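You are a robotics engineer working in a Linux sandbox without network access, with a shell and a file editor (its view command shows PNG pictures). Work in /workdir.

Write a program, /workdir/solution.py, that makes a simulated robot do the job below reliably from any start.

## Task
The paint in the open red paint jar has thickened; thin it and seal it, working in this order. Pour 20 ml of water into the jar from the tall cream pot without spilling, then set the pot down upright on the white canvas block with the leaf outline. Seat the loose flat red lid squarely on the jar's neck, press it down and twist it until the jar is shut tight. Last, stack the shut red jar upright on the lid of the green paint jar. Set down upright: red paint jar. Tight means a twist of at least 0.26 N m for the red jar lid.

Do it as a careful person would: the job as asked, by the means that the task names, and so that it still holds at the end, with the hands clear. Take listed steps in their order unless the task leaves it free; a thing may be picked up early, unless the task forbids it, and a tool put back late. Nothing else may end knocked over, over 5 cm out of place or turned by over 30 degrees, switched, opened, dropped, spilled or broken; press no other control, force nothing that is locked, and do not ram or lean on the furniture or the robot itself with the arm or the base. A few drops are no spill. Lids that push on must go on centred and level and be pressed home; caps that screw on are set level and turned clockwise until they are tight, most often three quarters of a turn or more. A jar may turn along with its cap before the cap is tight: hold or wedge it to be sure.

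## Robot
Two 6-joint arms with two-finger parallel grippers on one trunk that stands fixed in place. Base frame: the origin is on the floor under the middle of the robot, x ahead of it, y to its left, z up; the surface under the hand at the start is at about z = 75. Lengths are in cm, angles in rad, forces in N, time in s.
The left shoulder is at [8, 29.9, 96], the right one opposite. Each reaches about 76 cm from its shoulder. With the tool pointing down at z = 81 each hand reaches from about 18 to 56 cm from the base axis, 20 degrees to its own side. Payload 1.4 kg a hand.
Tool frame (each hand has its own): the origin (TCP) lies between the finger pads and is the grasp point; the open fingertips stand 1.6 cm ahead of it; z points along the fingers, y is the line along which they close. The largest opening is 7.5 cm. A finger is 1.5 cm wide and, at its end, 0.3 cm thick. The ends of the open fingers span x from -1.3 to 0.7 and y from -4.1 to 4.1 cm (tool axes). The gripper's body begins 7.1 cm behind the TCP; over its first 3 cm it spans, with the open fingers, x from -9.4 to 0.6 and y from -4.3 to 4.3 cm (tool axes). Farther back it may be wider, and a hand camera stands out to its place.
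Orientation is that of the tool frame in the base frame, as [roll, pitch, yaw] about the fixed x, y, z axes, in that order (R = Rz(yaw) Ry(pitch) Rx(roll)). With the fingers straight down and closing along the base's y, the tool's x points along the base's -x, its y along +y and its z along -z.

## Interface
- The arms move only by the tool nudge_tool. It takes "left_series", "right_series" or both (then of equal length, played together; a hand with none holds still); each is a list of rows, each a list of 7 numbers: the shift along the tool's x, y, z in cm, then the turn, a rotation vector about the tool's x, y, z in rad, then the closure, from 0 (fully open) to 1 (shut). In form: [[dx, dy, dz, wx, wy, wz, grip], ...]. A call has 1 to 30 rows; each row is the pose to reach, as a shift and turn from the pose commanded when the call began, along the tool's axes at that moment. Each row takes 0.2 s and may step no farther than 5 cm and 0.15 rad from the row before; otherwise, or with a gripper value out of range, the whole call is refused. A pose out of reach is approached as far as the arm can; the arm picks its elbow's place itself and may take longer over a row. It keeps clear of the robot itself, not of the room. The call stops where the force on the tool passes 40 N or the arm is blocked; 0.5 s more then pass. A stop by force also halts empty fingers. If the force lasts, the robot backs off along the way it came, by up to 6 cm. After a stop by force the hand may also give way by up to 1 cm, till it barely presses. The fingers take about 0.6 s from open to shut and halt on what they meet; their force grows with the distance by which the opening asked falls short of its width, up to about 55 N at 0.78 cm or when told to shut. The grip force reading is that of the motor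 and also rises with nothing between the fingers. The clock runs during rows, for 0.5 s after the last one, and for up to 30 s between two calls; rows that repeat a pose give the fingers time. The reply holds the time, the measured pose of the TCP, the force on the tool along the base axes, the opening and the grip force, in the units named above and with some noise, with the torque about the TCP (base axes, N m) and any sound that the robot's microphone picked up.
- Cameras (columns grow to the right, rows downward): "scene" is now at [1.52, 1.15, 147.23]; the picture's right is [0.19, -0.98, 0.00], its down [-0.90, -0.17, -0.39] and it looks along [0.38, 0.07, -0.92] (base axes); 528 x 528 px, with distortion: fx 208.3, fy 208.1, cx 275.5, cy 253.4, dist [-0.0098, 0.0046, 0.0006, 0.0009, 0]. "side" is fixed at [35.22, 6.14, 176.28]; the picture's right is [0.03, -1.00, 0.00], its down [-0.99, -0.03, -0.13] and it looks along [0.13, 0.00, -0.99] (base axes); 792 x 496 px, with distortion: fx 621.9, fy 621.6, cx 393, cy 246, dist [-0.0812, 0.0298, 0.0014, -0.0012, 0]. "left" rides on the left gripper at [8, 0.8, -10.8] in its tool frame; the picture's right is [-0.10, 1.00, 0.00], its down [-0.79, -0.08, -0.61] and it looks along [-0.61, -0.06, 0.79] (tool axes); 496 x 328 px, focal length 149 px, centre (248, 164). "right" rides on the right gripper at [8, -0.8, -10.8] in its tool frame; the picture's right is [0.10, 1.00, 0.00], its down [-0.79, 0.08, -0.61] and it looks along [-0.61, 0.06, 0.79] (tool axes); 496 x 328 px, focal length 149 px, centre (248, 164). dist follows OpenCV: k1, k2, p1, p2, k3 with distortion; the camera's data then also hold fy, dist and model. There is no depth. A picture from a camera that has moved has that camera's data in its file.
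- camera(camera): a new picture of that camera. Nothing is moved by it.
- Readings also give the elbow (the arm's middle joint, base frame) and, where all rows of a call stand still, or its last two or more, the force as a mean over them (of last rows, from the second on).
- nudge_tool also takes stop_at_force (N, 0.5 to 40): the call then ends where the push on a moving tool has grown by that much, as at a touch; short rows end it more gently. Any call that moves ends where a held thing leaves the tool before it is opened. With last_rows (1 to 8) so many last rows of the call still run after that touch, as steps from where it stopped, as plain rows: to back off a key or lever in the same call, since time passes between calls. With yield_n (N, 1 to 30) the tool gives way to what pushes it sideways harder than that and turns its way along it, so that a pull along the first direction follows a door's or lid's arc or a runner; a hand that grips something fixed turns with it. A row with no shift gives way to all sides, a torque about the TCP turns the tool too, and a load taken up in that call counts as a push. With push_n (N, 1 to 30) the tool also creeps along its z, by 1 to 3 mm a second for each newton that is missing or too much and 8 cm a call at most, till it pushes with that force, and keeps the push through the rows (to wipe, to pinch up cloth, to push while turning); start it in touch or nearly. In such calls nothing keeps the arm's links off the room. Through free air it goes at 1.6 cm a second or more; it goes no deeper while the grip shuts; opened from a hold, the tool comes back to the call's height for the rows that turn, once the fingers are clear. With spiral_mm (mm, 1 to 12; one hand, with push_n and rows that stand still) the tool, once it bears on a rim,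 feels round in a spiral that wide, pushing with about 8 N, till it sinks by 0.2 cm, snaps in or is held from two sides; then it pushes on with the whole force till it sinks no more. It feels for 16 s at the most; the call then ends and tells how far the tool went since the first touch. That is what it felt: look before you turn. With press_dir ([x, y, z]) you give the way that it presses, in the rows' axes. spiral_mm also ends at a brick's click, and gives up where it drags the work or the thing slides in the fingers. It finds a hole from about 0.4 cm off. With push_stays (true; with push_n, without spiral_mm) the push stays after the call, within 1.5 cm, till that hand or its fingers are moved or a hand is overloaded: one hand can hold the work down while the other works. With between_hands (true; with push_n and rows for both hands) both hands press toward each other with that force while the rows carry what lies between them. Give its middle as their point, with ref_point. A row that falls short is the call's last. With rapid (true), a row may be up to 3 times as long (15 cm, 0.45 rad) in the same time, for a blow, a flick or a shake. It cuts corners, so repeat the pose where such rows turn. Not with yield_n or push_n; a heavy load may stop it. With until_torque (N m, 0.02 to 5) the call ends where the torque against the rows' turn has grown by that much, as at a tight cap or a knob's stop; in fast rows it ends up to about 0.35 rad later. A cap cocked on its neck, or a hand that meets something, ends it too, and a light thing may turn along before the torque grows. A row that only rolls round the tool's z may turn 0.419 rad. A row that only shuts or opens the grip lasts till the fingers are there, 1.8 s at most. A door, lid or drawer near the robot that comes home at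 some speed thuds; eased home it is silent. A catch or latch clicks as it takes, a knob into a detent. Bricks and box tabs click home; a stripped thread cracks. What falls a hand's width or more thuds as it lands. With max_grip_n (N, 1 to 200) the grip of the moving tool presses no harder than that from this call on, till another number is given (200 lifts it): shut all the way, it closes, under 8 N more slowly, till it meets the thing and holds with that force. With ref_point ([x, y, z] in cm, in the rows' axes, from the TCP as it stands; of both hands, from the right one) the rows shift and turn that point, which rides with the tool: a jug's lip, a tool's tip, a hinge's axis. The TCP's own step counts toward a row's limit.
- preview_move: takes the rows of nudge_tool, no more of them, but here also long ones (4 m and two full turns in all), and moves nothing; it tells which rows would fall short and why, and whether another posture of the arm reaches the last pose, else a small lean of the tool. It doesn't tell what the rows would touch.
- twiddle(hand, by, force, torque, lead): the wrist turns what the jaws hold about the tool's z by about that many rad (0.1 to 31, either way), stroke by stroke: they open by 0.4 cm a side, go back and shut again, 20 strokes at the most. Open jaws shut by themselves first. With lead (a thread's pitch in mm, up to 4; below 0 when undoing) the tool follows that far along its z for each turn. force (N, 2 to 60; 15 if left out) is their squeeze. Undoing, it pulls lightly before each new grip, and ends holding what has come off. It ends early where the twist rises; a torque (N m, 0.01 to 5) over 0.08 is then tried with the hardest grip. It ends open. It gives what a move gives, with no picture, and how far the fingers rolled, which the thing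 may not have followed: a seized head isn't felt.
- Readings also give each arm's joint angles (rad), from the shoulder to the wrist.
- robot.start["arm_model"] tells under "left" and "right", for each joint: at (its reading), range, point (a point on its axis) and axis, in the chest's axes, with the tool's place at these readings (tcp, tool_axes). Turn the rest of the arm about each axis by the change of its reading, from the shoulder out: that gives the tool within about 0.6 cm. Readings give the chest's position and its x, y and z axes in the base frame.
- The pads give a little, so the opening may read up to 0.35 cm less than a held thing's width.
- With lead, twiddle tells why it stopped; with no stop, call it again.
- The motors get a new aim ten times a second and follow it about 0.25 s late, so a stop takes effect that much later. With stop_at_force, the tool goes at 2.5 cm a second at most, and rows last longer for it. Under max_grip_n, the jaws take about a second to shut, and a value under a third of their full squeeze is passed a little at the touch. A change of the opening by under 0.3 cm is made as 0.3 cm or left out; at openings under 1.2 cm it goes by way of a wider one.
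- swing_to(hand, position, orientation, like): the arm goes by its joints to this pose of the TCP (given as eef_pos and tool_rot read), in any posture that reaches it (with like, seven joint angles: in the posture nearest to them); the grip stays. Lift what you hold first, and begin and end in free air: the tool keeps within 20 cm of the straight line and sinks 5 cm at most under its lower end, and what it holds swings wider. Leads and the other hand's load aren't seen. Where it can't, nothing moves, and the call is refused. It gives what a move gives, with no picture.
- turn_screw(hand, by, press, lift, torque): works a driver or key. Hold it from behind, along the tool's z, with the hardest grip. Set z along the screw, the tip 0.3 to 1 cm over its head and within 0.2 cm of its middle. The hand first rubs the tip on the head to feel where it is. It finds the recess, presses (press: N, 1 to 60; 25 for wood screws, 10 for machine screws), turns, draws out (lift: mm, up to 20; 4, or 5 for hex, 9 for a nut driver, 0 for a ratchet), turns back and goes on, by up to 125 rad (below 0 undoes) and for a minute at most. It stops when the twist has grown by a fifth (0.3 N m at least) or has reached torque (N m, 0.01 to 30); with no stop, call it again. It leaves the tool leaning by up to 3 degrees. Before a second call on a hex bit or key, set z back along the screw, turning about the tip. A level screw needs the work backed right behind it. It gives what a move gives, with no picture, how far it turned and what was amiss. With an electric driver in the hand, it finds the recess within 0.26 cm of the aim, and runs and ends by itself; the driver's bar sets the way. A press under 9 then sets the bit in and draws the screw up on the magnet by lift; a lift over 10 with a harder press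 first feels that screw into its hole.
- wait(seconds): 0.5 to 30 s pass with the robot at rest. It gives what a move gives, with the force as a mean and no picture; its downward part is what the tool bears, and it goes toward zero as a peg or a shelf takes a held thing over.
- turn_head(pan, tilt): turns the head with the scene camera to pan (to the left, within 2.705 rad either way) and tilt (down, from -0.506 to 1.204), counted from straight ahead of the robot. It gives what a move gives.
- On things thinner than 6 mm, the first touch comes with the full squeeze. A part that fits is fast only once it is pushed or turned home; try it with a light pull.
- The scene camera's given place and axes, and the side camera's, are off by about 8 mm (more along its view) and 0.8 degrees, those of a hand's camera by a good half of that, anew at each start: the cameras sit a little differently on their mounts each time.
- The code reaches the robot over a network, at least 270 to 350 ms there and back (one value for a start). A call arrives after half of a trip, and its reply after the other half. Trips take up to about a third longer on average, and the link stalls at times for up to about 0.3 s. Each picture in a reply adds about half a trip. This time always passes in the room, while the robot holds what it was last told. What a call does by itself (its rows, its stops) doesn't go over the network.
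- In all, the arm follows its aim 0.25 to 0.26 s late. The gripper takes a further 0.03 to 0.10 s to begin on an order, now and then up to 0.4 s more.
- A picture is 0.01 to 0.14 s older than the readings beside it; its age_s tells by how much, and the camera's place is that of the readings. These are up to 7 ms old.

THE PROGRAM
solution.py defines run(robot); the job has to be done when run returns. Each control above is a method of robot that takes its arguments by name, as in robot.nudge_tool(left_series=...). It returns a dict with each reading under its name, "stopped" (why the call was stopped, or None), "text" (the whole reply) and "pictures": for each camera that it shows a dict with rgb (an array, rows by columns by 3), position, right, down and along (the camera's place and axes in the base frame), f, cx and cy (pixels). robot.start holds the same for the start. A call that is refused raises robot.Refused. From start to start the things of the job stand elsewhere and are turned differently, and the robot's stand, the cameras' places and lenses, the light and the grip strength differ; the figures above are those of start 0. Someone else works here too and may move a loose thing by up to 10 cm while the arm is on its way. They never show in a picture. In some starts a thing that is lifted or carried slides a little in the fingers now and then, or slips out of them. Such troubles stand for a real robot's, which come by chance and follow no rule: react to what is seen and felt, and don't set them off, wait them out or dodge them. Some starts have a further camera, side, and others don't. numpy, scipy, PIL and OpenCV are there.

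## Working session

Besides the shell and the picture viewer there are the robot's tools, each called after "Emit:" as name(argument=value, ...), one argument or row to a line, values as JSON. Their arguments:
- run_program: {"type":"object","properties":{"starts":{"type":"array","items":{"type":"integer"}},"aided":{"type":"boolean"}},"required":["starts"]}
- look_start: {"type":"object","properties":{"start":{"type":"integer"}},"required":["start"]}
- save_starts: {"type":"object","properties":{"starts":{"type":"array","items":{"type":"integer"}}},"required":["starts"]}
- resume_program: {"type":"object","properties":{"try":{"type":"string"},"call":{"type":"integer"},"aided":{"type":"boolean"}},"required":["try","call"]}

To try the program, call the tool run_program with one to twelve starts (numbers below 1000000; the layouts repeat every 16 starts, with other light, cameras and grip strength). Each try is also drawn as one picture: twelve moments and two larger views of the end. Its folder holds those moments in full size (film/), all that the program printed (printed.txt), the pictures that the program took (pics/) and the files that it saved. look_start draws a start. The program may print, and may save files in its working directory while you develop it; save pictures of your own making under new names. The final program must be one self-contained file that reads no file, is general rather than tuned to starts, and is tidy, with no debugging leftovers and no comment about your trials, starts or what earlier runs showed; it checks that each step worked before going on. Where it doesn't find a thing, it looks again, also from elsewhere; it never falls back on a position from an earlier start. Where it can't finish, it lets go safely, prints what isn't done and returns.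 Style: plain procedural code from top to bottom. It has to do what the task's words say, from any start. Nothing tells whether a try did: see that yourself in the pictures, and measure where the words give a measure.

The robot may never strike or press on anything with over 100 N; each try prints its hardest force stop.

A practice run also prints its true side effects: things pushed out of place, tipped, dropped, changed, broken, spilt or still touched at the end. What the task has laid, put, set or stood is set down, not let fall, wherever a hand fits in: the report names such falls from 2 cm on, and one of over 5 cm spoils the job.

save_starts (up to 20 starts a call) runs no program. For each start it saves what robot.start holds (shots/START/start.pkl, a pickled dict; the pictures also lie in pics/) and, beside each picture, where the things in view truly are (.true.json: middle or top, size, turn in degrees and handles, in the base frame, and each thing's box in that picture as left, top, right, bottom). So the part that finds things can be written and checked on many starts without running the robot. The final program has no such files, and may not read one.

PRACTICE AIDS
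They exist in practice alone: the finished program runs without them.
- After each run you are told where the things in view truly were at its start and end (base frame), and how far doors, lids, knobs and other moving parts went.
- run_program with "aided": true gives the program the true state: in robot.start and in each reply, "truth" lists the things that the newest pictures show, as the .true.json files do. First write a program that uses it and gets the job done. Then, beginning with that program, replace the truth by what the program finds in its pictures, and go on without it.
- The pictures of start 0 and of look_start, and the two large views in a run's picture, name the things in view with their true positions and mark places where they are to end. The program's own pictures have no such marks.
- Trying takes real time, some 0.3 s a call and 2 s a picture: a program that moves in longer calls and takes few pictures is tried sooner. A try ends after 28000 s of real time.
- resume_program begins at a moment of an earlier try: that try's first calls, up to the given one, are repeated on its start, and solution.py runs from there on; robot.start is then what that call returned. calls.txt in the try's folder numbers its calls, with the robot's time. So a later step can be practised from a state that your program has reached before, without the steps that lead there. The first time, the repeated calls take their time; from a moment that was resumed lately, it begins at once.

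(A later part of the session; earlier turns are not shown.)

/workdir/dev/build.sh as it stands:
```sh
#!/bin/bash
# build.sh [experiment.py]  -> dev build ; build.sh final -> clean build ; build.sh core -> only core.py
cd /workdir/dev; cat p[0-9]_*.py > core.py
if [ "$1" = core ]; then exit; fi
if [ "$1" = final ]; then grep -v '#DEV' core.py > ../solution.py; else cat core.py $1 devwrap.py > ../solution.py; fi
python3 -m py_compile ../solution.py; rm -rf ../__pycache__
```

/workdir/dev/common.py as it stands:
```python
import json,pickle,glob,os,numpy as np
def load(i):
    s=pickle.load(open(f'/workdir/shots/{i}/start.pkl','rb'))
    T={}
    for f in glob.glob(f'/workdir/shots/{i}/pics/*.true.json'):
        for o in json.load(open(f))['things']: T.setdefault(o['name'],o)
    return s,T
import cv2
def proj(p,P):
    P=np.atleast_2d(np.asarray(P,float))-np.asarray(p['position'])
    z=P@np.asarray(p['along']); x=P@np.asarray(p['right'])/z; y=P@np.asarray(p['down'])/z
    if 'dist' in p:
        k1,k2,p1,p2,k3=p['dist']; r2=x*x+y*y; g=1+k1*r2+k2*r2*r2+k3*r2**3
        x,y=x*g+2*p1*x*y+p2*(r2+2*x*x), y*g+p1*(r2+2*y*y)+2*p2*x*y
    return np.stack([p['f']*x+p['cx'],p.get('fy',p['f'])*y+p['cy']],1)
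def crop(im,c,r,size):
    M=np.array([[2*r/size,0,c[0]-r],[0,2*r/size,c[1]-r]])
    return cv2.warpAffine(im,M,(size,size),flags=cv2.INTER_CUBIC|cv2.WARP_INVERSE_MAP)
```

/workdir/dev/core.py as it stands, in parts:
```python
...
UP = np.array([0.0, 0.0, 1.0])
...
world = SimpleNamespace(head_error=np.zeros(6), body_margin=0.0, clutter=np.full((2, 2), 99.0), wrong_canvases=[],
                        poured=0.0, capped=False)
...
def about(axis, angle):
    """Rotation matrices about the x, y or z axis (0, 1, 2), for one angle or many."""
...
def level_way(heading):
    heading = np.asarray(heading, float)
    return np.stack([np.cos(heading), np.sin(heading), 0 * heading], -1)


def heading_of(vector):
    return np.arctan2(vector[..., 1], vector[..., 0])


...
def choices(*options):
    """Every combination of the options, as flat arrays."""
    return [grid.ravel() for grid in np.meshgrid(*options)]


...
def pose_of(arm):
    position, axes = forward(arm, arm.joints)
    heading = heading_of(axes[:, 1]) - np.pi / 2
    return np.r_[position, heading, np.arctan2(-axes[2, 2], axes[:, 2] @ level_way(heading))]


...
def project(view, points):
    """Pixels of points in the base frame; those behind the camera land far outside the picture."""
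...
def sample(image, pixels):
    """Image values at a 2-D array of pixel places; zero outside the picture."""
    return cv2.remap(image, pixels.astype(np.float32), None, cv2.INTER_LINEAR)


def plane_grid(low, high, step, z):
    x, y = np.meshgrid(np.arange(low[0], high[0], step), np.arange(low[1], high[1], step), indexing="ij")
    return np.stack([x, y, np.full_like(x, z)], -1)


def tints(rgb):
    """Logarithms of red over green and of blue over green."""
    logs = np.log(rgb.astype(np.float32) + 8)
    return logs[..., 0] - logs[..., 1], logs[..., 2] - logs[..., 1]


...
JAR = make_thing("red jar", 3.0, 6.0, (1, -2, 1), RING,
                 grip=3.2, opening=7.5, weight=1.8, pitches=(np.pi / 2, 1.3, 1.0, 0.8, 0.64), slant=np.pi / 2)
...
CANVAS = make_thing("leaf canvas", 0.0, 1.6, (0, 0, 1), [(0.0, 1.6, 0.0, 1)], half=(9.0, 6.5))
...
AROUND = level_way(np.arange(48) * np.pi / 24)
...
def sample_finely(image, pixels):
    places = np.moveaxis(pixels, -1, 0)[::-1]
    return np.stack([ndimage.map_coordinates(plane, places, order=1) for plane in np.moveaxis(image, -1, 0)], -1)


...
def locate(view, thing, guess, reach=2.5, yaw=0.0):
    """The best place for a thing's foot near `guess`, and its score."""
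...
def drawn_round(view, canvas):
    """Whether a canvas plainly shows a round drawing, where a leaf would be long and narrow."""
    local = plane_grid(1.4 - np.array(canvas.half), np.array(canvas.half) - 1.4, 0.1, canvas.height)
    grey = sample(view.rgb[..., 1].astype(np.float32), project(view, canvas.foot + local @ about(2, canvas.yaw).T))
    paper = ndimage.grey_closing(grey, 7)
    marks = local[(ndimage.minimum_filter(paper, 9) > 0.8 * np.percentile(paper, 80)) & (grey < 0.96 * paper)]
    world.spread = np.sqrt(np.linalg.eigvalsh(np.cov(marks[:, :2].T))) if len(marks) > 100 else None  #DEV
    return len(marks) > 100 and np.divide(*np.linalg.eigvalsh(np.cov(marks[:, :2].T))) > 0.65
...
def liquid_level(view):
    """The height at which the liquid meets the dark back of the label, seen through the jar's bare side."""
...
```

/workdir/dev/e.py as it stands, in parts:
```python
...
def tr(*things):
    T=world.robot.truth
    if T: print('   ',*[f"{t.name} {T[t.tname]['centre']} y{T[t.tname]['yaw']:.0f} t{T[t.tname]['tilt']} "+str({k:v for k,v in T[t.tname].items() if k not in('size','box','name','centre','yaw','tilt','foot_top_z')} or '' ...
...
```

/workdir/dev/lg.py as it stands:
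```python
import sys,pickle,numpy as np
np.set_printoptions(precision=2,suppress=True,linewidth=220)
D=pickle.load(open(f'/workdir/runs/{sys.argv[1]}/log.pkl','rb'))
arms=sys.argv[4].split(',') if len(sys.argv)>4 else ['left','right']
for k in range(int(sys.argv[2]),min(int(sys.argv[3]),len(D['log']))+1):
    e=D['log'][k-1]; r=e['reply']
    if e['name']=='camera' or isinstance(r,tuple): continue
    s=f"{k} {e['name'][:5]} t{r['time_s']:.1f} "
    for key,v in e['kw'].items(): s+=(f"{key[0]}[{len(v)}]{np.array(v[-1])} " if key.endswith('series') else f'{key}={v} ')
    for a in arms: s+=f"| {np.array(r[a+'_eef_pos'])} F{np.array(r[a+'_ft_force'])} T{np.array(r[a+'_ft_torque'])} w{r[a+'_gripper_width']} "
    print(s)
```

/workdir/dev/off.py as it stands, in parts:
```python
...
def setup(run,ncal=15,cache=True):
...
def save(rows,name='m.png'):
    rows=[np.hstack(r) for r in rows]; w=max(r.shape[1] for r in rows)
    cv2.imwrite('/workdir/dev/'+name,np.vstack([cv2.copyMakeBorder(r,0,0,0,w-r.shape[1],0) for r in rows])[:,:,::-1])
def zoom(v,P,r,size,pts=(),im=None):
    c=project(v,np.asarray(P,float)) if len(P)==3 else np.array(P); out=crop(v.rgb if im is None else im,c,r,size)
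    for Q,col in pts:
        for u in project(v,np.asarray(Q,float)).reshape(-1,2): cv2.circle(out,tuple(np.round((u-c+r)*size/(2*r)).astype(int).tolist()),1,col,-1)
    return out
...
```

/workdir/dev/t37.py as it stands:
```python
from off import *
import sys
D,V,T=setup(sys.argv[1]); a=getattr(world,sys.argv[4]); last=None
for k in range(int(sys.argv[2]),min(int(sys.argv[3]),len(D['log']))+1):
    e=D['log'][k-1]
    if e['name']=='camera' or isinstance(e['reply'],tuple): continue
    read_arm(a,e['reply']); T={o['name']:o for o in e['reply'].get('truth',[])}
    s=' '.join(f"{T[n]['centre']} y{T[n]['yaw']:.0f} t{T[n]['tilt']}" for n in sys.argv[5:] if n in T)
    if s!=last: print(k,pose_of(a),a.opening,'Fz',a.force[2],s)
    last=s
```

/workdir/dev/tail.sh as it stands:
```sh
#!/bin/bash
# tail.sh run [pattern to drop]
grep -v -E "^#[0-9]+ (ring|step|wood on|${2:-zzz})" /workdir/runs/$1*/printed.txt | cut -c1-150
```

View /workdir/runs/036_start96/film.png

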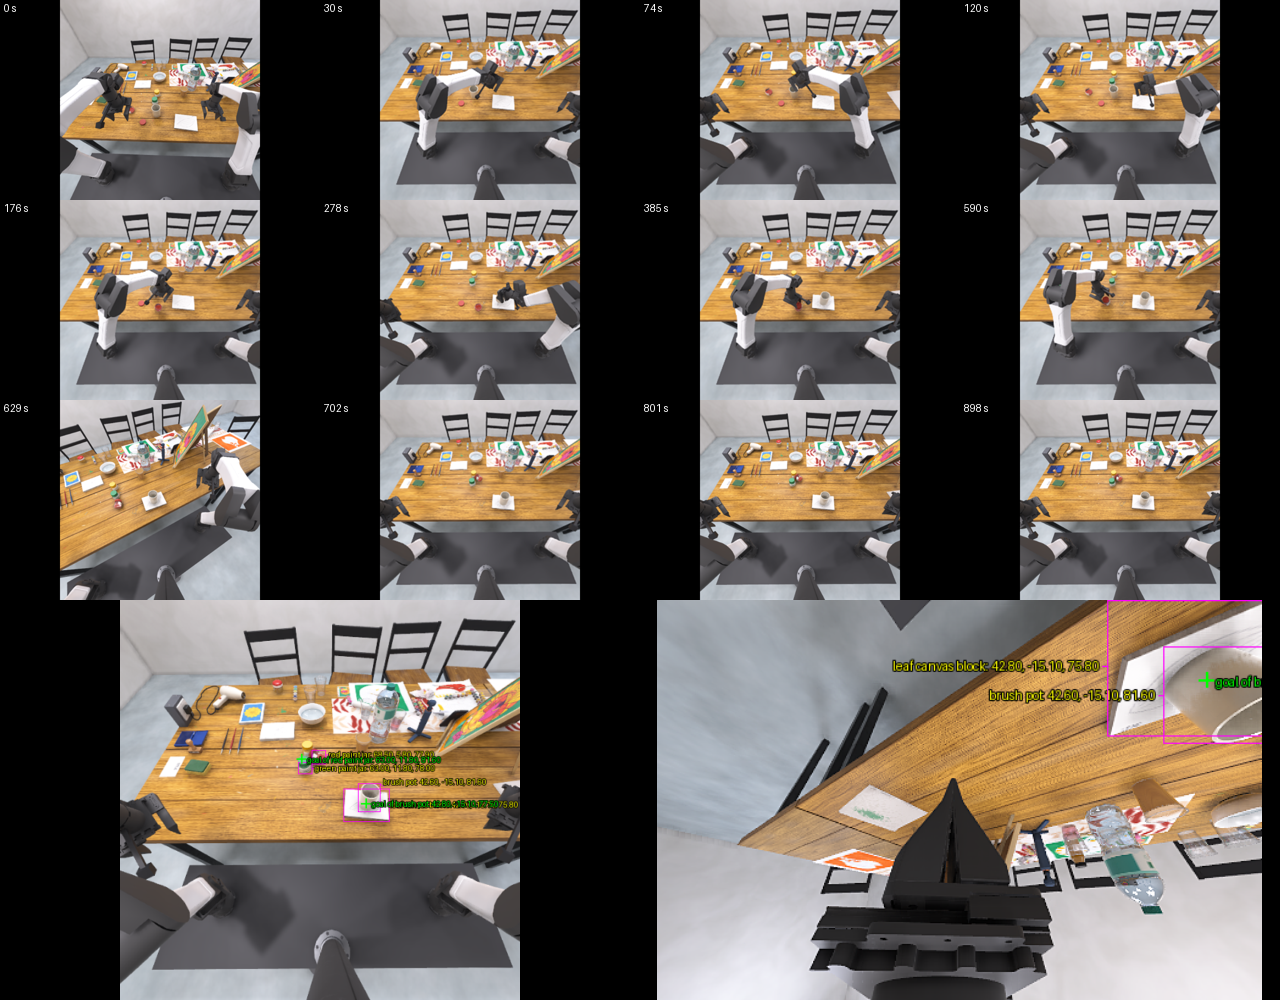

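```bash
cd /workdir/dev; python3 t37.py 036_start96 294 346 left 'red paint jar' | cut -c1-150; python3 lg.py 036_start96 302 305 left | cut -c1-200; ./tail.sh 036_start96 | head -24; python3 -c "
import pickle
D=pickle.load(open('/workdir/runs/036_start96/log.pkl','rb')); print(D['log'][303]['reply']['text'][:300]); print([k for k in D['log'][303]['reply']])"
```

```text
calibration: 104 pairs of pictures agree within 0.53 px
295 [39.01 15.93 83.71 -0.35  0.8 ] 7.5 Fz -0.5 [42.8, 15.5, 78.0] y15 t0
302 [43.87 13.92 78.17 -0.35  0.8 ] 5.85 Fz -0.6 [42.8, 15.4, 78.0] y15 t0
303 [44.38 13.71 80.05 -0.35  0.78] 5.85 Fz -3.6 [43.3, 15.2, 79.9] y15 t1
304 [49.97 12.25 83.73 -0.35  0.75] 0.0 Fz -0.1 [53.1, 12.1, 77.9] y83 t98
329 [52.22 11.03 78.31 -0.35  0.8 ] 5.87 Fz 1.9 [53.2, 12.0, 77.9] y82 t98
330 [52.72 10.9  80.14 -0.35  0.78] 5.87 Fz -3.1 [53.6, 11.9, 79.8] y81 t96
331 [63.31  9.7  90.99 -0.35  0.8 ] 5.87 Fz -2.6 [64.2, 11.0, 90.4] y82 t97
332 [63.36  9.76 91.01 -0.35  0.8 ] 5.87 Fz -1.2 [64.2, 11.1, 90.4] y82 t97
334 [64.55  9.7  86.23 -0.35  0.79] 5.87 Fz 0.1 [65.4, 11.1, 85.7] y81 t97
335 [64.59  9.56 85.79 -0.35  0.79] 5.87 Fz 0.6 [65.4, 11.0, 85.2] y82 t97
336 [64.5   9.66 85.91 -0.35  0.8 ] 5.87 Fz -2.7 [65.4, 11.2, 85.3] y83 t98
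337 [64.73  9.58 85.25 -0.35  0.79] 5.87 Fz 0.1 [65.6, 11.0, 84.7] y81 t97
338 [64.53  9.51 84.86 -0.35  0.8 ] 5.87 Fz 0.8 [65.4, 11.1, 84.3] y83 t97
339 [64.45  9.54 84.77 -0.35  0.8 ] 5.87 Fz 5.0 [65.5, 11.1, 84.3] y83 t97
340 [64.54  9.54 84.81 -0.35  0.8 ] 5.87 Fz 1.8 [65.5, 11.1, 84.3] y82 t97
341 [64.53  9.53 84.8  -0.35  0.8 ] 7.49 Fz 0.5 [68.5, 5.8, 77.9] y125 t98
302 nudge t613.9 l[1][0. 0. 0. 0. 0. 0. 1.] | [43.09 15.82 77.06] F[-0.9  0.3 -0.6] T[-0.01 -0.1   0.03] w5.85 
303 nudge t615.8 l[5][-2.14  0.12 -1.23 -0.01 -0.03  0.    1.  ] | [43.63 15.61 78.91] F[ 0.   1.3 -3.6] T[-0.04 -0.03 -0.01] w5.85 
304 nudge t618.2 l[18][-20.57   3.11   5.47   0.01   0.03   0.     1.  ] | [49.27 14.25 82.53] F[ 0.   0.  -0.1] T[-0.03 -0.01  0.  ] w0.0 
305 nudge t621.3 l[11][ 0.75  0.14 -8.31 -0.    0.   -0.    1.  ] | [43.79 16.15 88.09] F[ 4.4 -0.8 -0.7] T[-0.04 -0.04  0.  ] w0.0 
#49 calibration: 104 pairs of pictures agree within 0.53 px
#54 sight leaf canvas [ 42.59 -16.61  75.  ] moved [-0.08 -0.28  0.  ] score 0.51
#58 sight red jar [54.92 29.96 75.  ] moved [ 0.92 -0.04  0.  ] score 0.61
#58 plan right p0.55 [38  4 75] False h 2.44 sw 0.4 side 3.14 bare -1.44
#62 sight red jar [55.06 29.96 75.  ] moved [0.14 0.   0.  ] score 0.60
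#77 set down red jar: [-0.08  0.09 -0.01  0.    0.01]
#83 sight red jar [37.92  4.18 75.  ] moved [-0.08  0.18  0.  ] score 0.57
#83 plan right p0.55 [37.92  4.18 75.  ] True h 2.44 sw 0.4 side 3.39 bare -2.92
#86 sight red jar [38.06  4.34 75.  ] moved [0.14 0.16 0.  ] score 0.55
#91 sight pot [51.18  8.01 75.  ] moved [0.28 0.28 0.  ] score 0.85
#105 pot shift [-0.3  -0.   -0.25] score 0.32
#109 tilt 1.240 is 1.239 level 1.75 poured 0.0
#112 tilt 1.280 is 1.279 level 1.72 poured 0.0
#115 tilt 1.320 is 1.319 level 1.86 poured 2.7
#118 tilt 1.360 is 1.358 level 2.34 poured 14.1
#121 tilt 1.384 is 1.389 level 2.67 poured 22.1
#124 poured 21 ml
#130 set down pot: [-0.41 -0.13 -0.29  0.01  0.01]
#136 sight pot [ 42.69 -16.65  76.6 ] moved [ 0.1  -0.04  0.  ] score 0.82
#136 pot on canvas at [0.03 0.1  1.6 ]
#141 sight red lid [43.27 18.29 75.  ] moved [-0.   -0.38  0.  ] score 0.88
#153 sight red jar [37.88  4.04 75.  ] moved [-0.18 -0.3   0.  ] score 0.37
#153 lid in hand [ 0.01 -0.    1.99] [-0.05 -0.01  1.99] 0.73
#160 touch [ 0.15  0.16 -0.12]
time_s: 618.2
left_eef_pos: [49.27, 14.25, 82.53]
left_tool_rot: [3.103, 0.742, 2.791]
left_ft_force: [0.0, 0.0, -0.1]
left_ft_torque: [-0.03, -0.01, 0.0]
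left_gripper_width: 0.0
left_gripper_force: 42.0
left_joint angles: [0.365, 0.466, 0.0, 2.051, -0.117, 1.62, 0.01]
left_elbow: [18.89, 24.98, 119
['stopped', 'text', 'time_s', 'left_eef_pos', 'left_tool_rot', 'left_ft_force', 'left_ft_torque', 'left_gripper_width', 'left_gripper_force', 'left_joint angles', 'left_elbow', 'right_eef_pos', 'right_tool_rot', 'right_ft_force', 'right_ft_torque', 'right_gripper_width', 'right_gripper_force', 'right_joint angles', 'right_elbow', "left joints allow a turn about the tool's z of", 'chest position', 'chest axes', 'head pan, tilt', 'stopped in row 6 (left hand)', 'truth', 'pictures']
```

```bash
cd /workdir/dev; cat > e15.py <<'E'
REPLAY=('036_start96',301)
_sj=set_jaws
def set_jaws(arm,opening):
    if opening==0 and len(world.robot.log)>=300: opening=5.25
    _sj(arm,opening)
_note=note
def note(reply):
    _note(reply)
    if len(world.robot.log)>301:
        print(pose_of(world.left),world.left.opening,reply['left_gripper_force']); tr(JAR)
        if reply['stopped'] or len(world.robot.log)>306:
            world.robot.wait(seconds=1); tr(JAR); raise SystemExit
E
cat x0.py e15.py > e.py; ./build.sh e.py
```

```text
(no output)
```

Emit:
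resume_program(
  try="036_start96",
  call=301,
  aided=true,
)

```text
start 96: the program ran to its end; ended at 637 s after 4 calls; force stops 0; side effects: none; picture: runs/037_start96/film.png
truly, at the start (base frame, cm): brush pot middle [50.1, 9.2, 80.0], turned -2.0 degrees; red paint jar middle [53.0, 31.9, 78.0], turned -171.0 degrees; leaf canvas block middle [42.8, -15.1, 75.8], turned 84.0 degrees; green paint jar middle [63.0, 11.8, 78.0], turned -45.0 degrees; red jar lid middle [42.0, 19.8, 75.7], turned -180.0 degrees; juice cup middle [73.6, -16.0, 79.9], turned 180.0 degrees; green jar lid middle [63.0, 11.8, 80.6], turned -45.0 degrees; water bottle middle [83.2, -25.6, 89.4], turned 158.0 degrees
truly, at the end (base frame, cm): brush pot middle [42.6, -15.1, 81.6], turned -31.0 degrees; red paint jar middle [45.6, 14.4, 78.0], turned 18.0 degrees; leaf canvas block middle [42.8, -15.1, 75.8], turned 84.0 degrees; green paint jar middle [63.0, 11.8, 78.0], turned -45.0 degrees; red jar lid middle [45.6, 14.4, 80.6], turned -97.0 degrees; green jar lid middle [63.0, 11.8, 80.6], turned -45.0 degrees; yellow jar lid middle [73.0, 10.6, 80.6], turned -36.0 degrees; yellow paint jar middle [73.0, 10.6, 78.0], turned -36.0 degrees; juice cup middle [73.6, -16.0, 79.9], turned 180.0 degrees; flower canvas block middle [89.0, 28.0, 75.8], turned -87.0 degrees
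#302 [44.04 13.86 78.31 -0.35  0.8 ] 5.87 43.5
#302     red jar [42.8, 15.4, 78.0] y15 t0 
#303 [44.6  13.66 80.32 -0.35  0.77] 5.87 43.7
#303     red jar [43.3, 15.1, 80.0] y15 t1 
#304   [304] STOPPED stopped in row 6 (left hand): the held thing left the tool; the commanded pose is now the measured one
#304   [304] stopped in row 6 (left hand) : the held thing left the tool; the commanded pose is now the measured one
#304 [49.83 12.17 83.88 -0.35  0.75] 5.24 0.1
#304     red jar [45.6, 14.4, 78.0] y18 t0 
#305     red jar [45.6, 14.4, 78.0] y18 t0 
#305 cpu 19
```

```bash
cd /workdir/dev
./build.sh core; cat > t39.py <<'E'
from off import *
rows=[]
for run,call,foot in(('036_start98',53,(40.08,-16.53,75)),('036_start98',60,(79.74,17.3,75)),('036_start101',169,(62.06,71.15,75)),('036_start100',356,(52.86,-32.34,75))):
    D,V,T=setup(run); v=[v for v in V if v.call==call][0]
    best=max([(*locate(v,CANVAS,np.array(foot,float),1,y),y) for y in np.arange(0,np.pi,.05)],key=lambda f:f[1]); CANVAS.foot,CANVAS.yaw=best[0],best[2]
    print(drawn_round(v,CANVAS),core.world.spread)
    local = plane_grid(1.4 - np.array(CANVAS.half), np.array(CANVAS.half) - 1.4, 0.1, CANVAS.height)
    im=sample(v.rgb,project(v,CANVAS.foot + local @ about(2, CANVAS.yaw).T)); grey=im[...,1].astype(np.float32)
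    paper = ndimage.grey_closing(grey, 7); m=(ndimage.minimum_filter(paper, 9) > 0.8 * np.percentile(paper, 80)) & (grey < 0.96 * paper)
    o=im.copy(); o[m]=(255,0,0)
    rows.append([cv2.resize(v.rgb,(460,304)),cv2.resize(im,(204,304)),cv2.resize(o,(204,304))])
save([rows[0]+rows[1][:2],rows[2]+rows[3][1:]])
E
python3 t39.py; ./tail.sh 036_start101 | head -22
```

```text
calibration: 105 pairs of pictures agree within 0.50 px
True [2.18 2.33]
False [2.03 2.54]
calibration: 102 pairs of pictures agree within 0.55 px
False [1.27 2.04]
calibration: 105 pairs of pictures agree within 0.51 px
False [1.69 2.69]
#48 calibration: 102 pairs of pictures agree within 0.55 px
#53 sight leaf canvas [ 48.83 -25.81  75.  ] moved [-0.5  -0.48  0.  ] score 0.47
#53 that canvas shows no leaf
#62 sight leaf canvas [62.08 71.15 75.  ] moved [2.08 1.48 0.  ] score 0.39
#65 sight red jar [46.59 13.82 75.  ] moved [-0.74 -0.18  0.  ] score 0.65
#65 plan left p0.55 [46.59 13.82 75.  ] True h -1.75 sw -0.4 side -1.05 bare -0.60
#70 sight red jar [46.85 14.36 75.  ] moved [0.26 0.54 0.  ] score 0.50
#75 sight pot [43.35 -9.93 75.  ] moved [ 0.18 -0.34  0.  ] score 0.49
#82 the right hand has no clear way to [60.6  6.2 80.9]
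#85 set down pot: [-0.1   0.27 -0.12 -0.    0.  ]
#97 sight leaf canvas [62.08 71.17 75.  ] moved [2.08 1.5  0.  ] score 0.39
#100 sight red jar [46.53 13.74 75.  ] moved [-0.8  -0.26  0.  ] score 0.66
#100 plan left p0.55 [46.53 13.74 75.  ] True h -1.75 sw -0.4 side -1.05 bare -0.56
#104 sight red jar [46.85 14.32 75.  ] moved [0.32 0.58 0.  ] score 0.51
#109 sight pot [43.14 -9.87 75.  ] moved [ 0.2  -0.34  0.  ] score 0.51
#116 the right hand has no clear way to [60.5  6.1 80.9]
#119 set down pot: [-0.13  0.1  -0.06  0.    0.01]
#131 sight leaf canvas [62.08 71.11 75.  ] moved [2.08 1.44 0.  ] score 0.37
#134 sight red jar [46.55 13.72 75.  ] moved [-0.78 -0.28  0.  ] score 0.61
#134 plan left p0.55 [46.55 13.72 75.  ] True h -1.75 sw -0.4 side -1.05 bare -0.62
#138 sight red jar [46.79 14.24 75.  ] moved [0.24 0.52 0.  ] score 0.54
#143 sight pot [43.04 -9.75 75.  ] moved [ 0.2  -0.34  0.  ] score 0.51
```

View /workdir/dev/m.png

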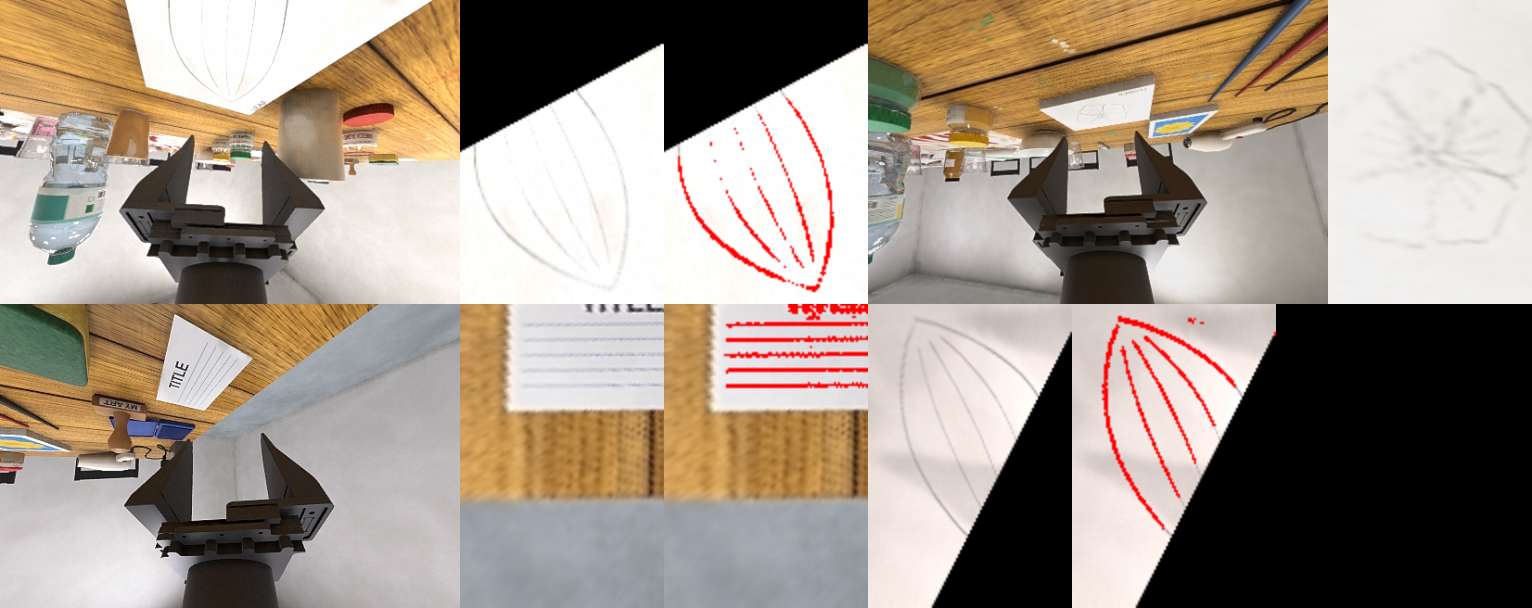

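```bash
cd /workdir/dev; ./tail.sh 036_start100 | head -24; cat > t40.py <<'E'
from off import *
rows=[]
for run,calls,foot in(('036_start100',(380,390,487),(35.87,7.96,75)),('036_start96',(102,115,124),(38.06,4.34,75)),('034_start103',(106,123,135),(42.16,-10,75))):
    D,V,T=setup(run); r=[]
    for c in calls:
        v=min(V,key=lambda v:abs(v.call-c)); r.append(zoom(v,np.array(foot)+4*UP,52,416))
    print(run,v.position-foot); rows.append(r)
save(rows)
E
python3 t40.py
```

```text
#48 calibration: 105 pairs of pictures agree within 0.51 px
#53 sight leaf canvas [ 52.88 -32.34  75.  ] moved [-0.12 -0.34  0.  ] score 0.56
#56 sight red jar [51.52 -3.43 75.  ] moved [-0.48 -0.1   0.  ] score 0.59
#56 plan right p0.55 [36  8 75] False h 2.44 sw 0.8 side 1.74 bare 0.19
#61 sight red jar [51.78 -3.77 75.  ] moved [ 0.26 -0.34  0.  ] score 0.52
#77 set down red jar: [-0.28  0.3  -0.21  0.    0.01]
#83 sight red jar [35.64  8.34 75.  ] moved [-0.36  0.34  0.  ] score 0.53
#83 plan right p0.55 [36  8 75] False h 2.44 sw 0.8 side 1.74 bare 0.77
#87 sight red jar [35.62  8.26 75.  ] moved [-0.02 -0.08  0.  ] score 0.41
#97 set down red jar: [-0.12  0.09 -0.04  0.    0.  ]
#103 sight red jar [35.82  7.9  75.  ] moved [-0.18 -0.1   0.  ] score 0.50
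#103 plan right p0.55 [35.82  7.9  75.  ] True h 2.44 sw 0.8 side 1.94 bare 1.96
#106 sight red jar [35.94  8.06 75.  ] moved [0.12 0.16 0.  ] score 0.51
#111 sight pot [ 50.73 -11.81  75.  ] moved [ 0.06 -0.08  0.  ] score 0.95
#127 pot shift [0.4  0.   0.05] score 0.47
#132 the red jar isn't where it was
#138 set down pot: [-0.18 -0.02 -0.02  0.    0.  ]
#148 sight leaf canvas [ 52.86 -32.36  75.  ] moved [-0.14 -0.36  0.  ] score 0.55
#152 sight red jar [35.82  7.9  75.  ] moved [-0.18 -0.1   0.  ] score 0.54
#152 plan right p0.55 [35.82  7.9  75.  ] True h 2.44 sw 0.8 side 1.94 bare 2.20
#155 sight red jar [35.96  8.02 75.  ] moved [0.14 0.12 0.  ] score 0.54
#160 sight pot [ 50.25 -11.89  75.  ] moved [ 0.06 -0.08  0.  ] score 0.93
#182 pot shift [ 0.15 -0.   -0.2 ] score 0.47
#187 the red jar isn't where it was
036_start100 [-9.21 22.52  3.81]
036_start96 [-17.5   -4.77   4.02]
034_start103 [-15.81  13.61   3.95]
```

View /workdir/dev/m.png

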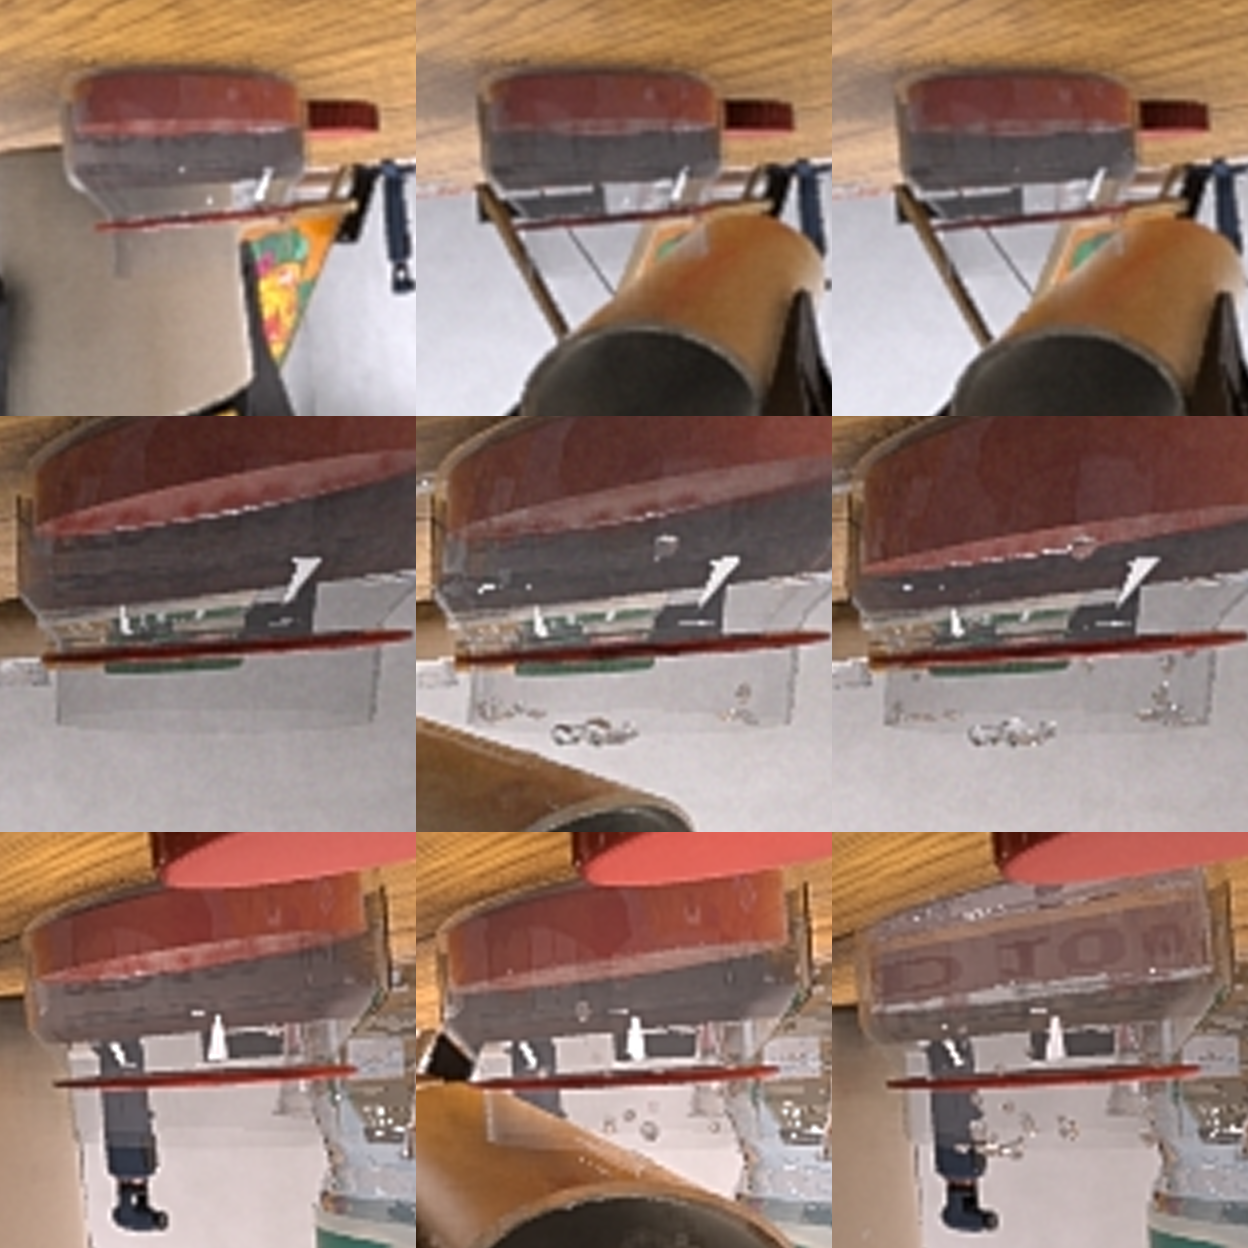

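```bash
cd /workdir/dev; cat > t41.py <<'E'
from off import *
import builtins
np.set_printoptions(precision=2,suppress=True,linewidth=200)
def ring(view,foot):
    across = level_way(heading_of(view.position - foot) + np.pi / 2)
    aside, up = choices(np.arange(-1.2, 1.2, 0.06), np.arange(-0.7, 0.7, 0.02))
    shifts = aside[:, None] * across + up[:, None] * UP
    red = np.add(*tints(view.rgb))[..., None]; red=tints(view.rgb)[0][...,None]
    def seen(points): return sample_finely(red, project(view, foot + shifts[:, None] + points))[..., 0].mean(1)
    rim = 4.7 * UP + 2.45 * AROUND[::2]
    ridge = seen(rim) - np.maximum(seen(rim + 0.45 * UP), seen(rim - 0.45 * UP))
    sides=lambda d: np.array([s*d*across+z*UP for s in(-1,1) for z in (4.7,)])
    scores = ridge +0.15*(seen(sides(2.25))- seen(sides(2.8)))
    n=scores.argmax(); return shifts[n],aside[n],ridge[n]
for run,lo,hi,foot,arm in(('036_start100',376,392,(35.87,7.96,75),'left'),('036_start100',472,488,(35.87,7.96,75),'left'),('036_start96',100,125,(38.06,4.34,75),'left'),('034_start103',104,136,(42.16,-10,75),'left')):
    D,V,T=setup(run); W=[v for v in V if lo<=v.call<=hi and v.camera==arm]; JAR.foot=foot=np.array(foot); print(run)
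    s0=ring(W[0],foot)[0]
    for v in W:
        s,a,r=ring(v,foot)
        def lev(s):
            core.jar_shift=lambda view:s; p=builtins.print; builtins.print=lambda *a:0; l=liquid_level(v); builtins.print=p; return l
        print(' ',v.call,'aside %.2f up %.2f ridge %.2f'%(a,s[2],r),'level own %.3f fixed %.3f'%(lev(s),lev(s0)),'cam',v.position-W[0].position)
    v=W[0]; across = level_way(heading_of(v.position - foot) + np.pi / 2)
    print('  displaced',np.array([ring(v,foot+d*across+e*np.cross(across,UP))[2] for d in(-8,-5,-3,3,5,8) for e in (-4,0,4)]))
E
python3 t41.py
```

```text
036_start100
  380 aside 0.12 up -0.42 ridge 0.29 level own 1.837 fixed 1.837 cam [0. 0. 0.]
  383 aside 0.24 up -0.42 ridge 0.27 level own 1.829 fixed 1.841 cam [-0.01 -0.01 -0.01]
  387 aside 0.30 up -0.40 ridge 0.23 level own 1.787 fixed 1.828 cam [-0.02 -0.02 -0.02]
  390 aside 0.24 up -0.42 ridge 0.23 level own 1.802 fixed 1.817 cam [-0.03 -0.02 -0.03]
  displaced [0.08 0.09 0.08 0.07 0.07 0.15 0.15 0.15 0.14 0.23 0.22 0.19 0.13 0.13 0.11 0.   0.   0.  ]
036_start100
  476 aside 0.06 up -0.42 ridge 0.29 level own 1.811 fixed 1.811 cam [0. 0. 0.]
  479 aside 0.30 up -0.42 ridge 0.27 level own 1.796 fixed 1.833 cam [-0.03 -0.01 -0.01]
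  484 aside 0.30 up -0.42 ridge 0.24 level own 1.794 fixed 1.823 cam [-0.05 -0.02 -0.02]
  487 aside 0.24 up -0.42 ridge 0.23 level own 1.782 fixed 1.813 cam [-0.05 -0.01 -0.02]
  displaced [0.08 0.08 0.08 0.09 0.06 0.14 0.17 0.17 0.16 0.23 0.23 0.21 0.14 0.12 0.1  0.   0.   0.  ]
036_start96
  102 aside 0.18 up -0.22 ridge 0.65 level own 1.811 fixed 1.811 cam [0. 0. 0.]
  105 aside 0.12 up -0.22 ridge 0.64 level own 1.781 fixed 1.781 cam [-0.   -0.04  0.  ]
  109 aside 0.18 up -0.20 ridge 0.62 level own 1.767 fixed 1.787 cam [-0.01 -0.08  0.02]
  112 aside 0.12 up -0.20 ridge 0.61 level own 1.761 fixed 1.780 cam [-0.01 -0.1   0.02]
  115 aside 0.18 up -0.20 ridge 0.61 level own 1.881 fixed 1.902 cam [-0.02 -0.12  0.02]
  118 aside 0.18 up -0.20 ridge 0.60 level own 2.372 fixed 2.392 cam [-0.02 -0.13  0.02]
  121 aside 0.18 up -0.18 ridge 0.59 level own 2.685 fixed 2.725 cam [-0.01 -0.14  0.02]
  124 aside 0.12 up -0.18 ridge 0.71 level own 2.626 fixed 2.671 cam [ 0.   -0.16  0.02]
  displaced [0.   0.   0.   0.3  0.24 0.16 0.49 0.44 0.39 0.47 0.4  0.35 0.27 0.19 0.13 0.01 0.01 0.01]
034_start103
  106 aside 0.42 up 0.20 ridge 0.48 level own 1.818 fixed 1.818 cam [0. 0. 0.]
  109 aside 0.42 up 0.22 ridge 0.45 level own 1.760 fixed 1.780 cam [ 0.   -0.03  0.  ]
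  117 aside 0.42 up 0.20 ridge 0.46 level own 1.771 fixed 1.772 cam [ 0.01 -0.09  0.01]
  120 aside 0.48 up 0.18 ridge 0.43 level own 1.782 fixed 1.766 cam [ 0.01 -0.11 -0.  ]
  123 aside 0.42 up 0.20 ridge 0.41 level own 2.079 fixed 2.080 cam [ 0.02 -0.13 -0.  ]
  126 aside 0.42 up 0.20 ridge 0.42 level own 2.495 fixed 2.495 cam [ 0.02 -0.14 -0.  ]
  129 aside 0.24 up 0.18 ridge 0.40 level own 2.554 fixed 2.529 cam [ 0.04 -0.13 -0.02]
  132 aside 0.96 up 0.20 ridge 0.40 level own 2.643 fixed 2.640 cam [ 0.04 -0.14 -0.03]
  135 aside 0.36 up 0.18 ridge 0.49 level own 2.688 fixed 2.670 cam [ 0.05 -0.16 -0.03]
  displaced [0.   0.   0.   0.22 0.16 0.1  0.39 0.36 0.31 0.42 0.36 0.28 0.24 0.2  0.15 0.   0.02 0.04]
```

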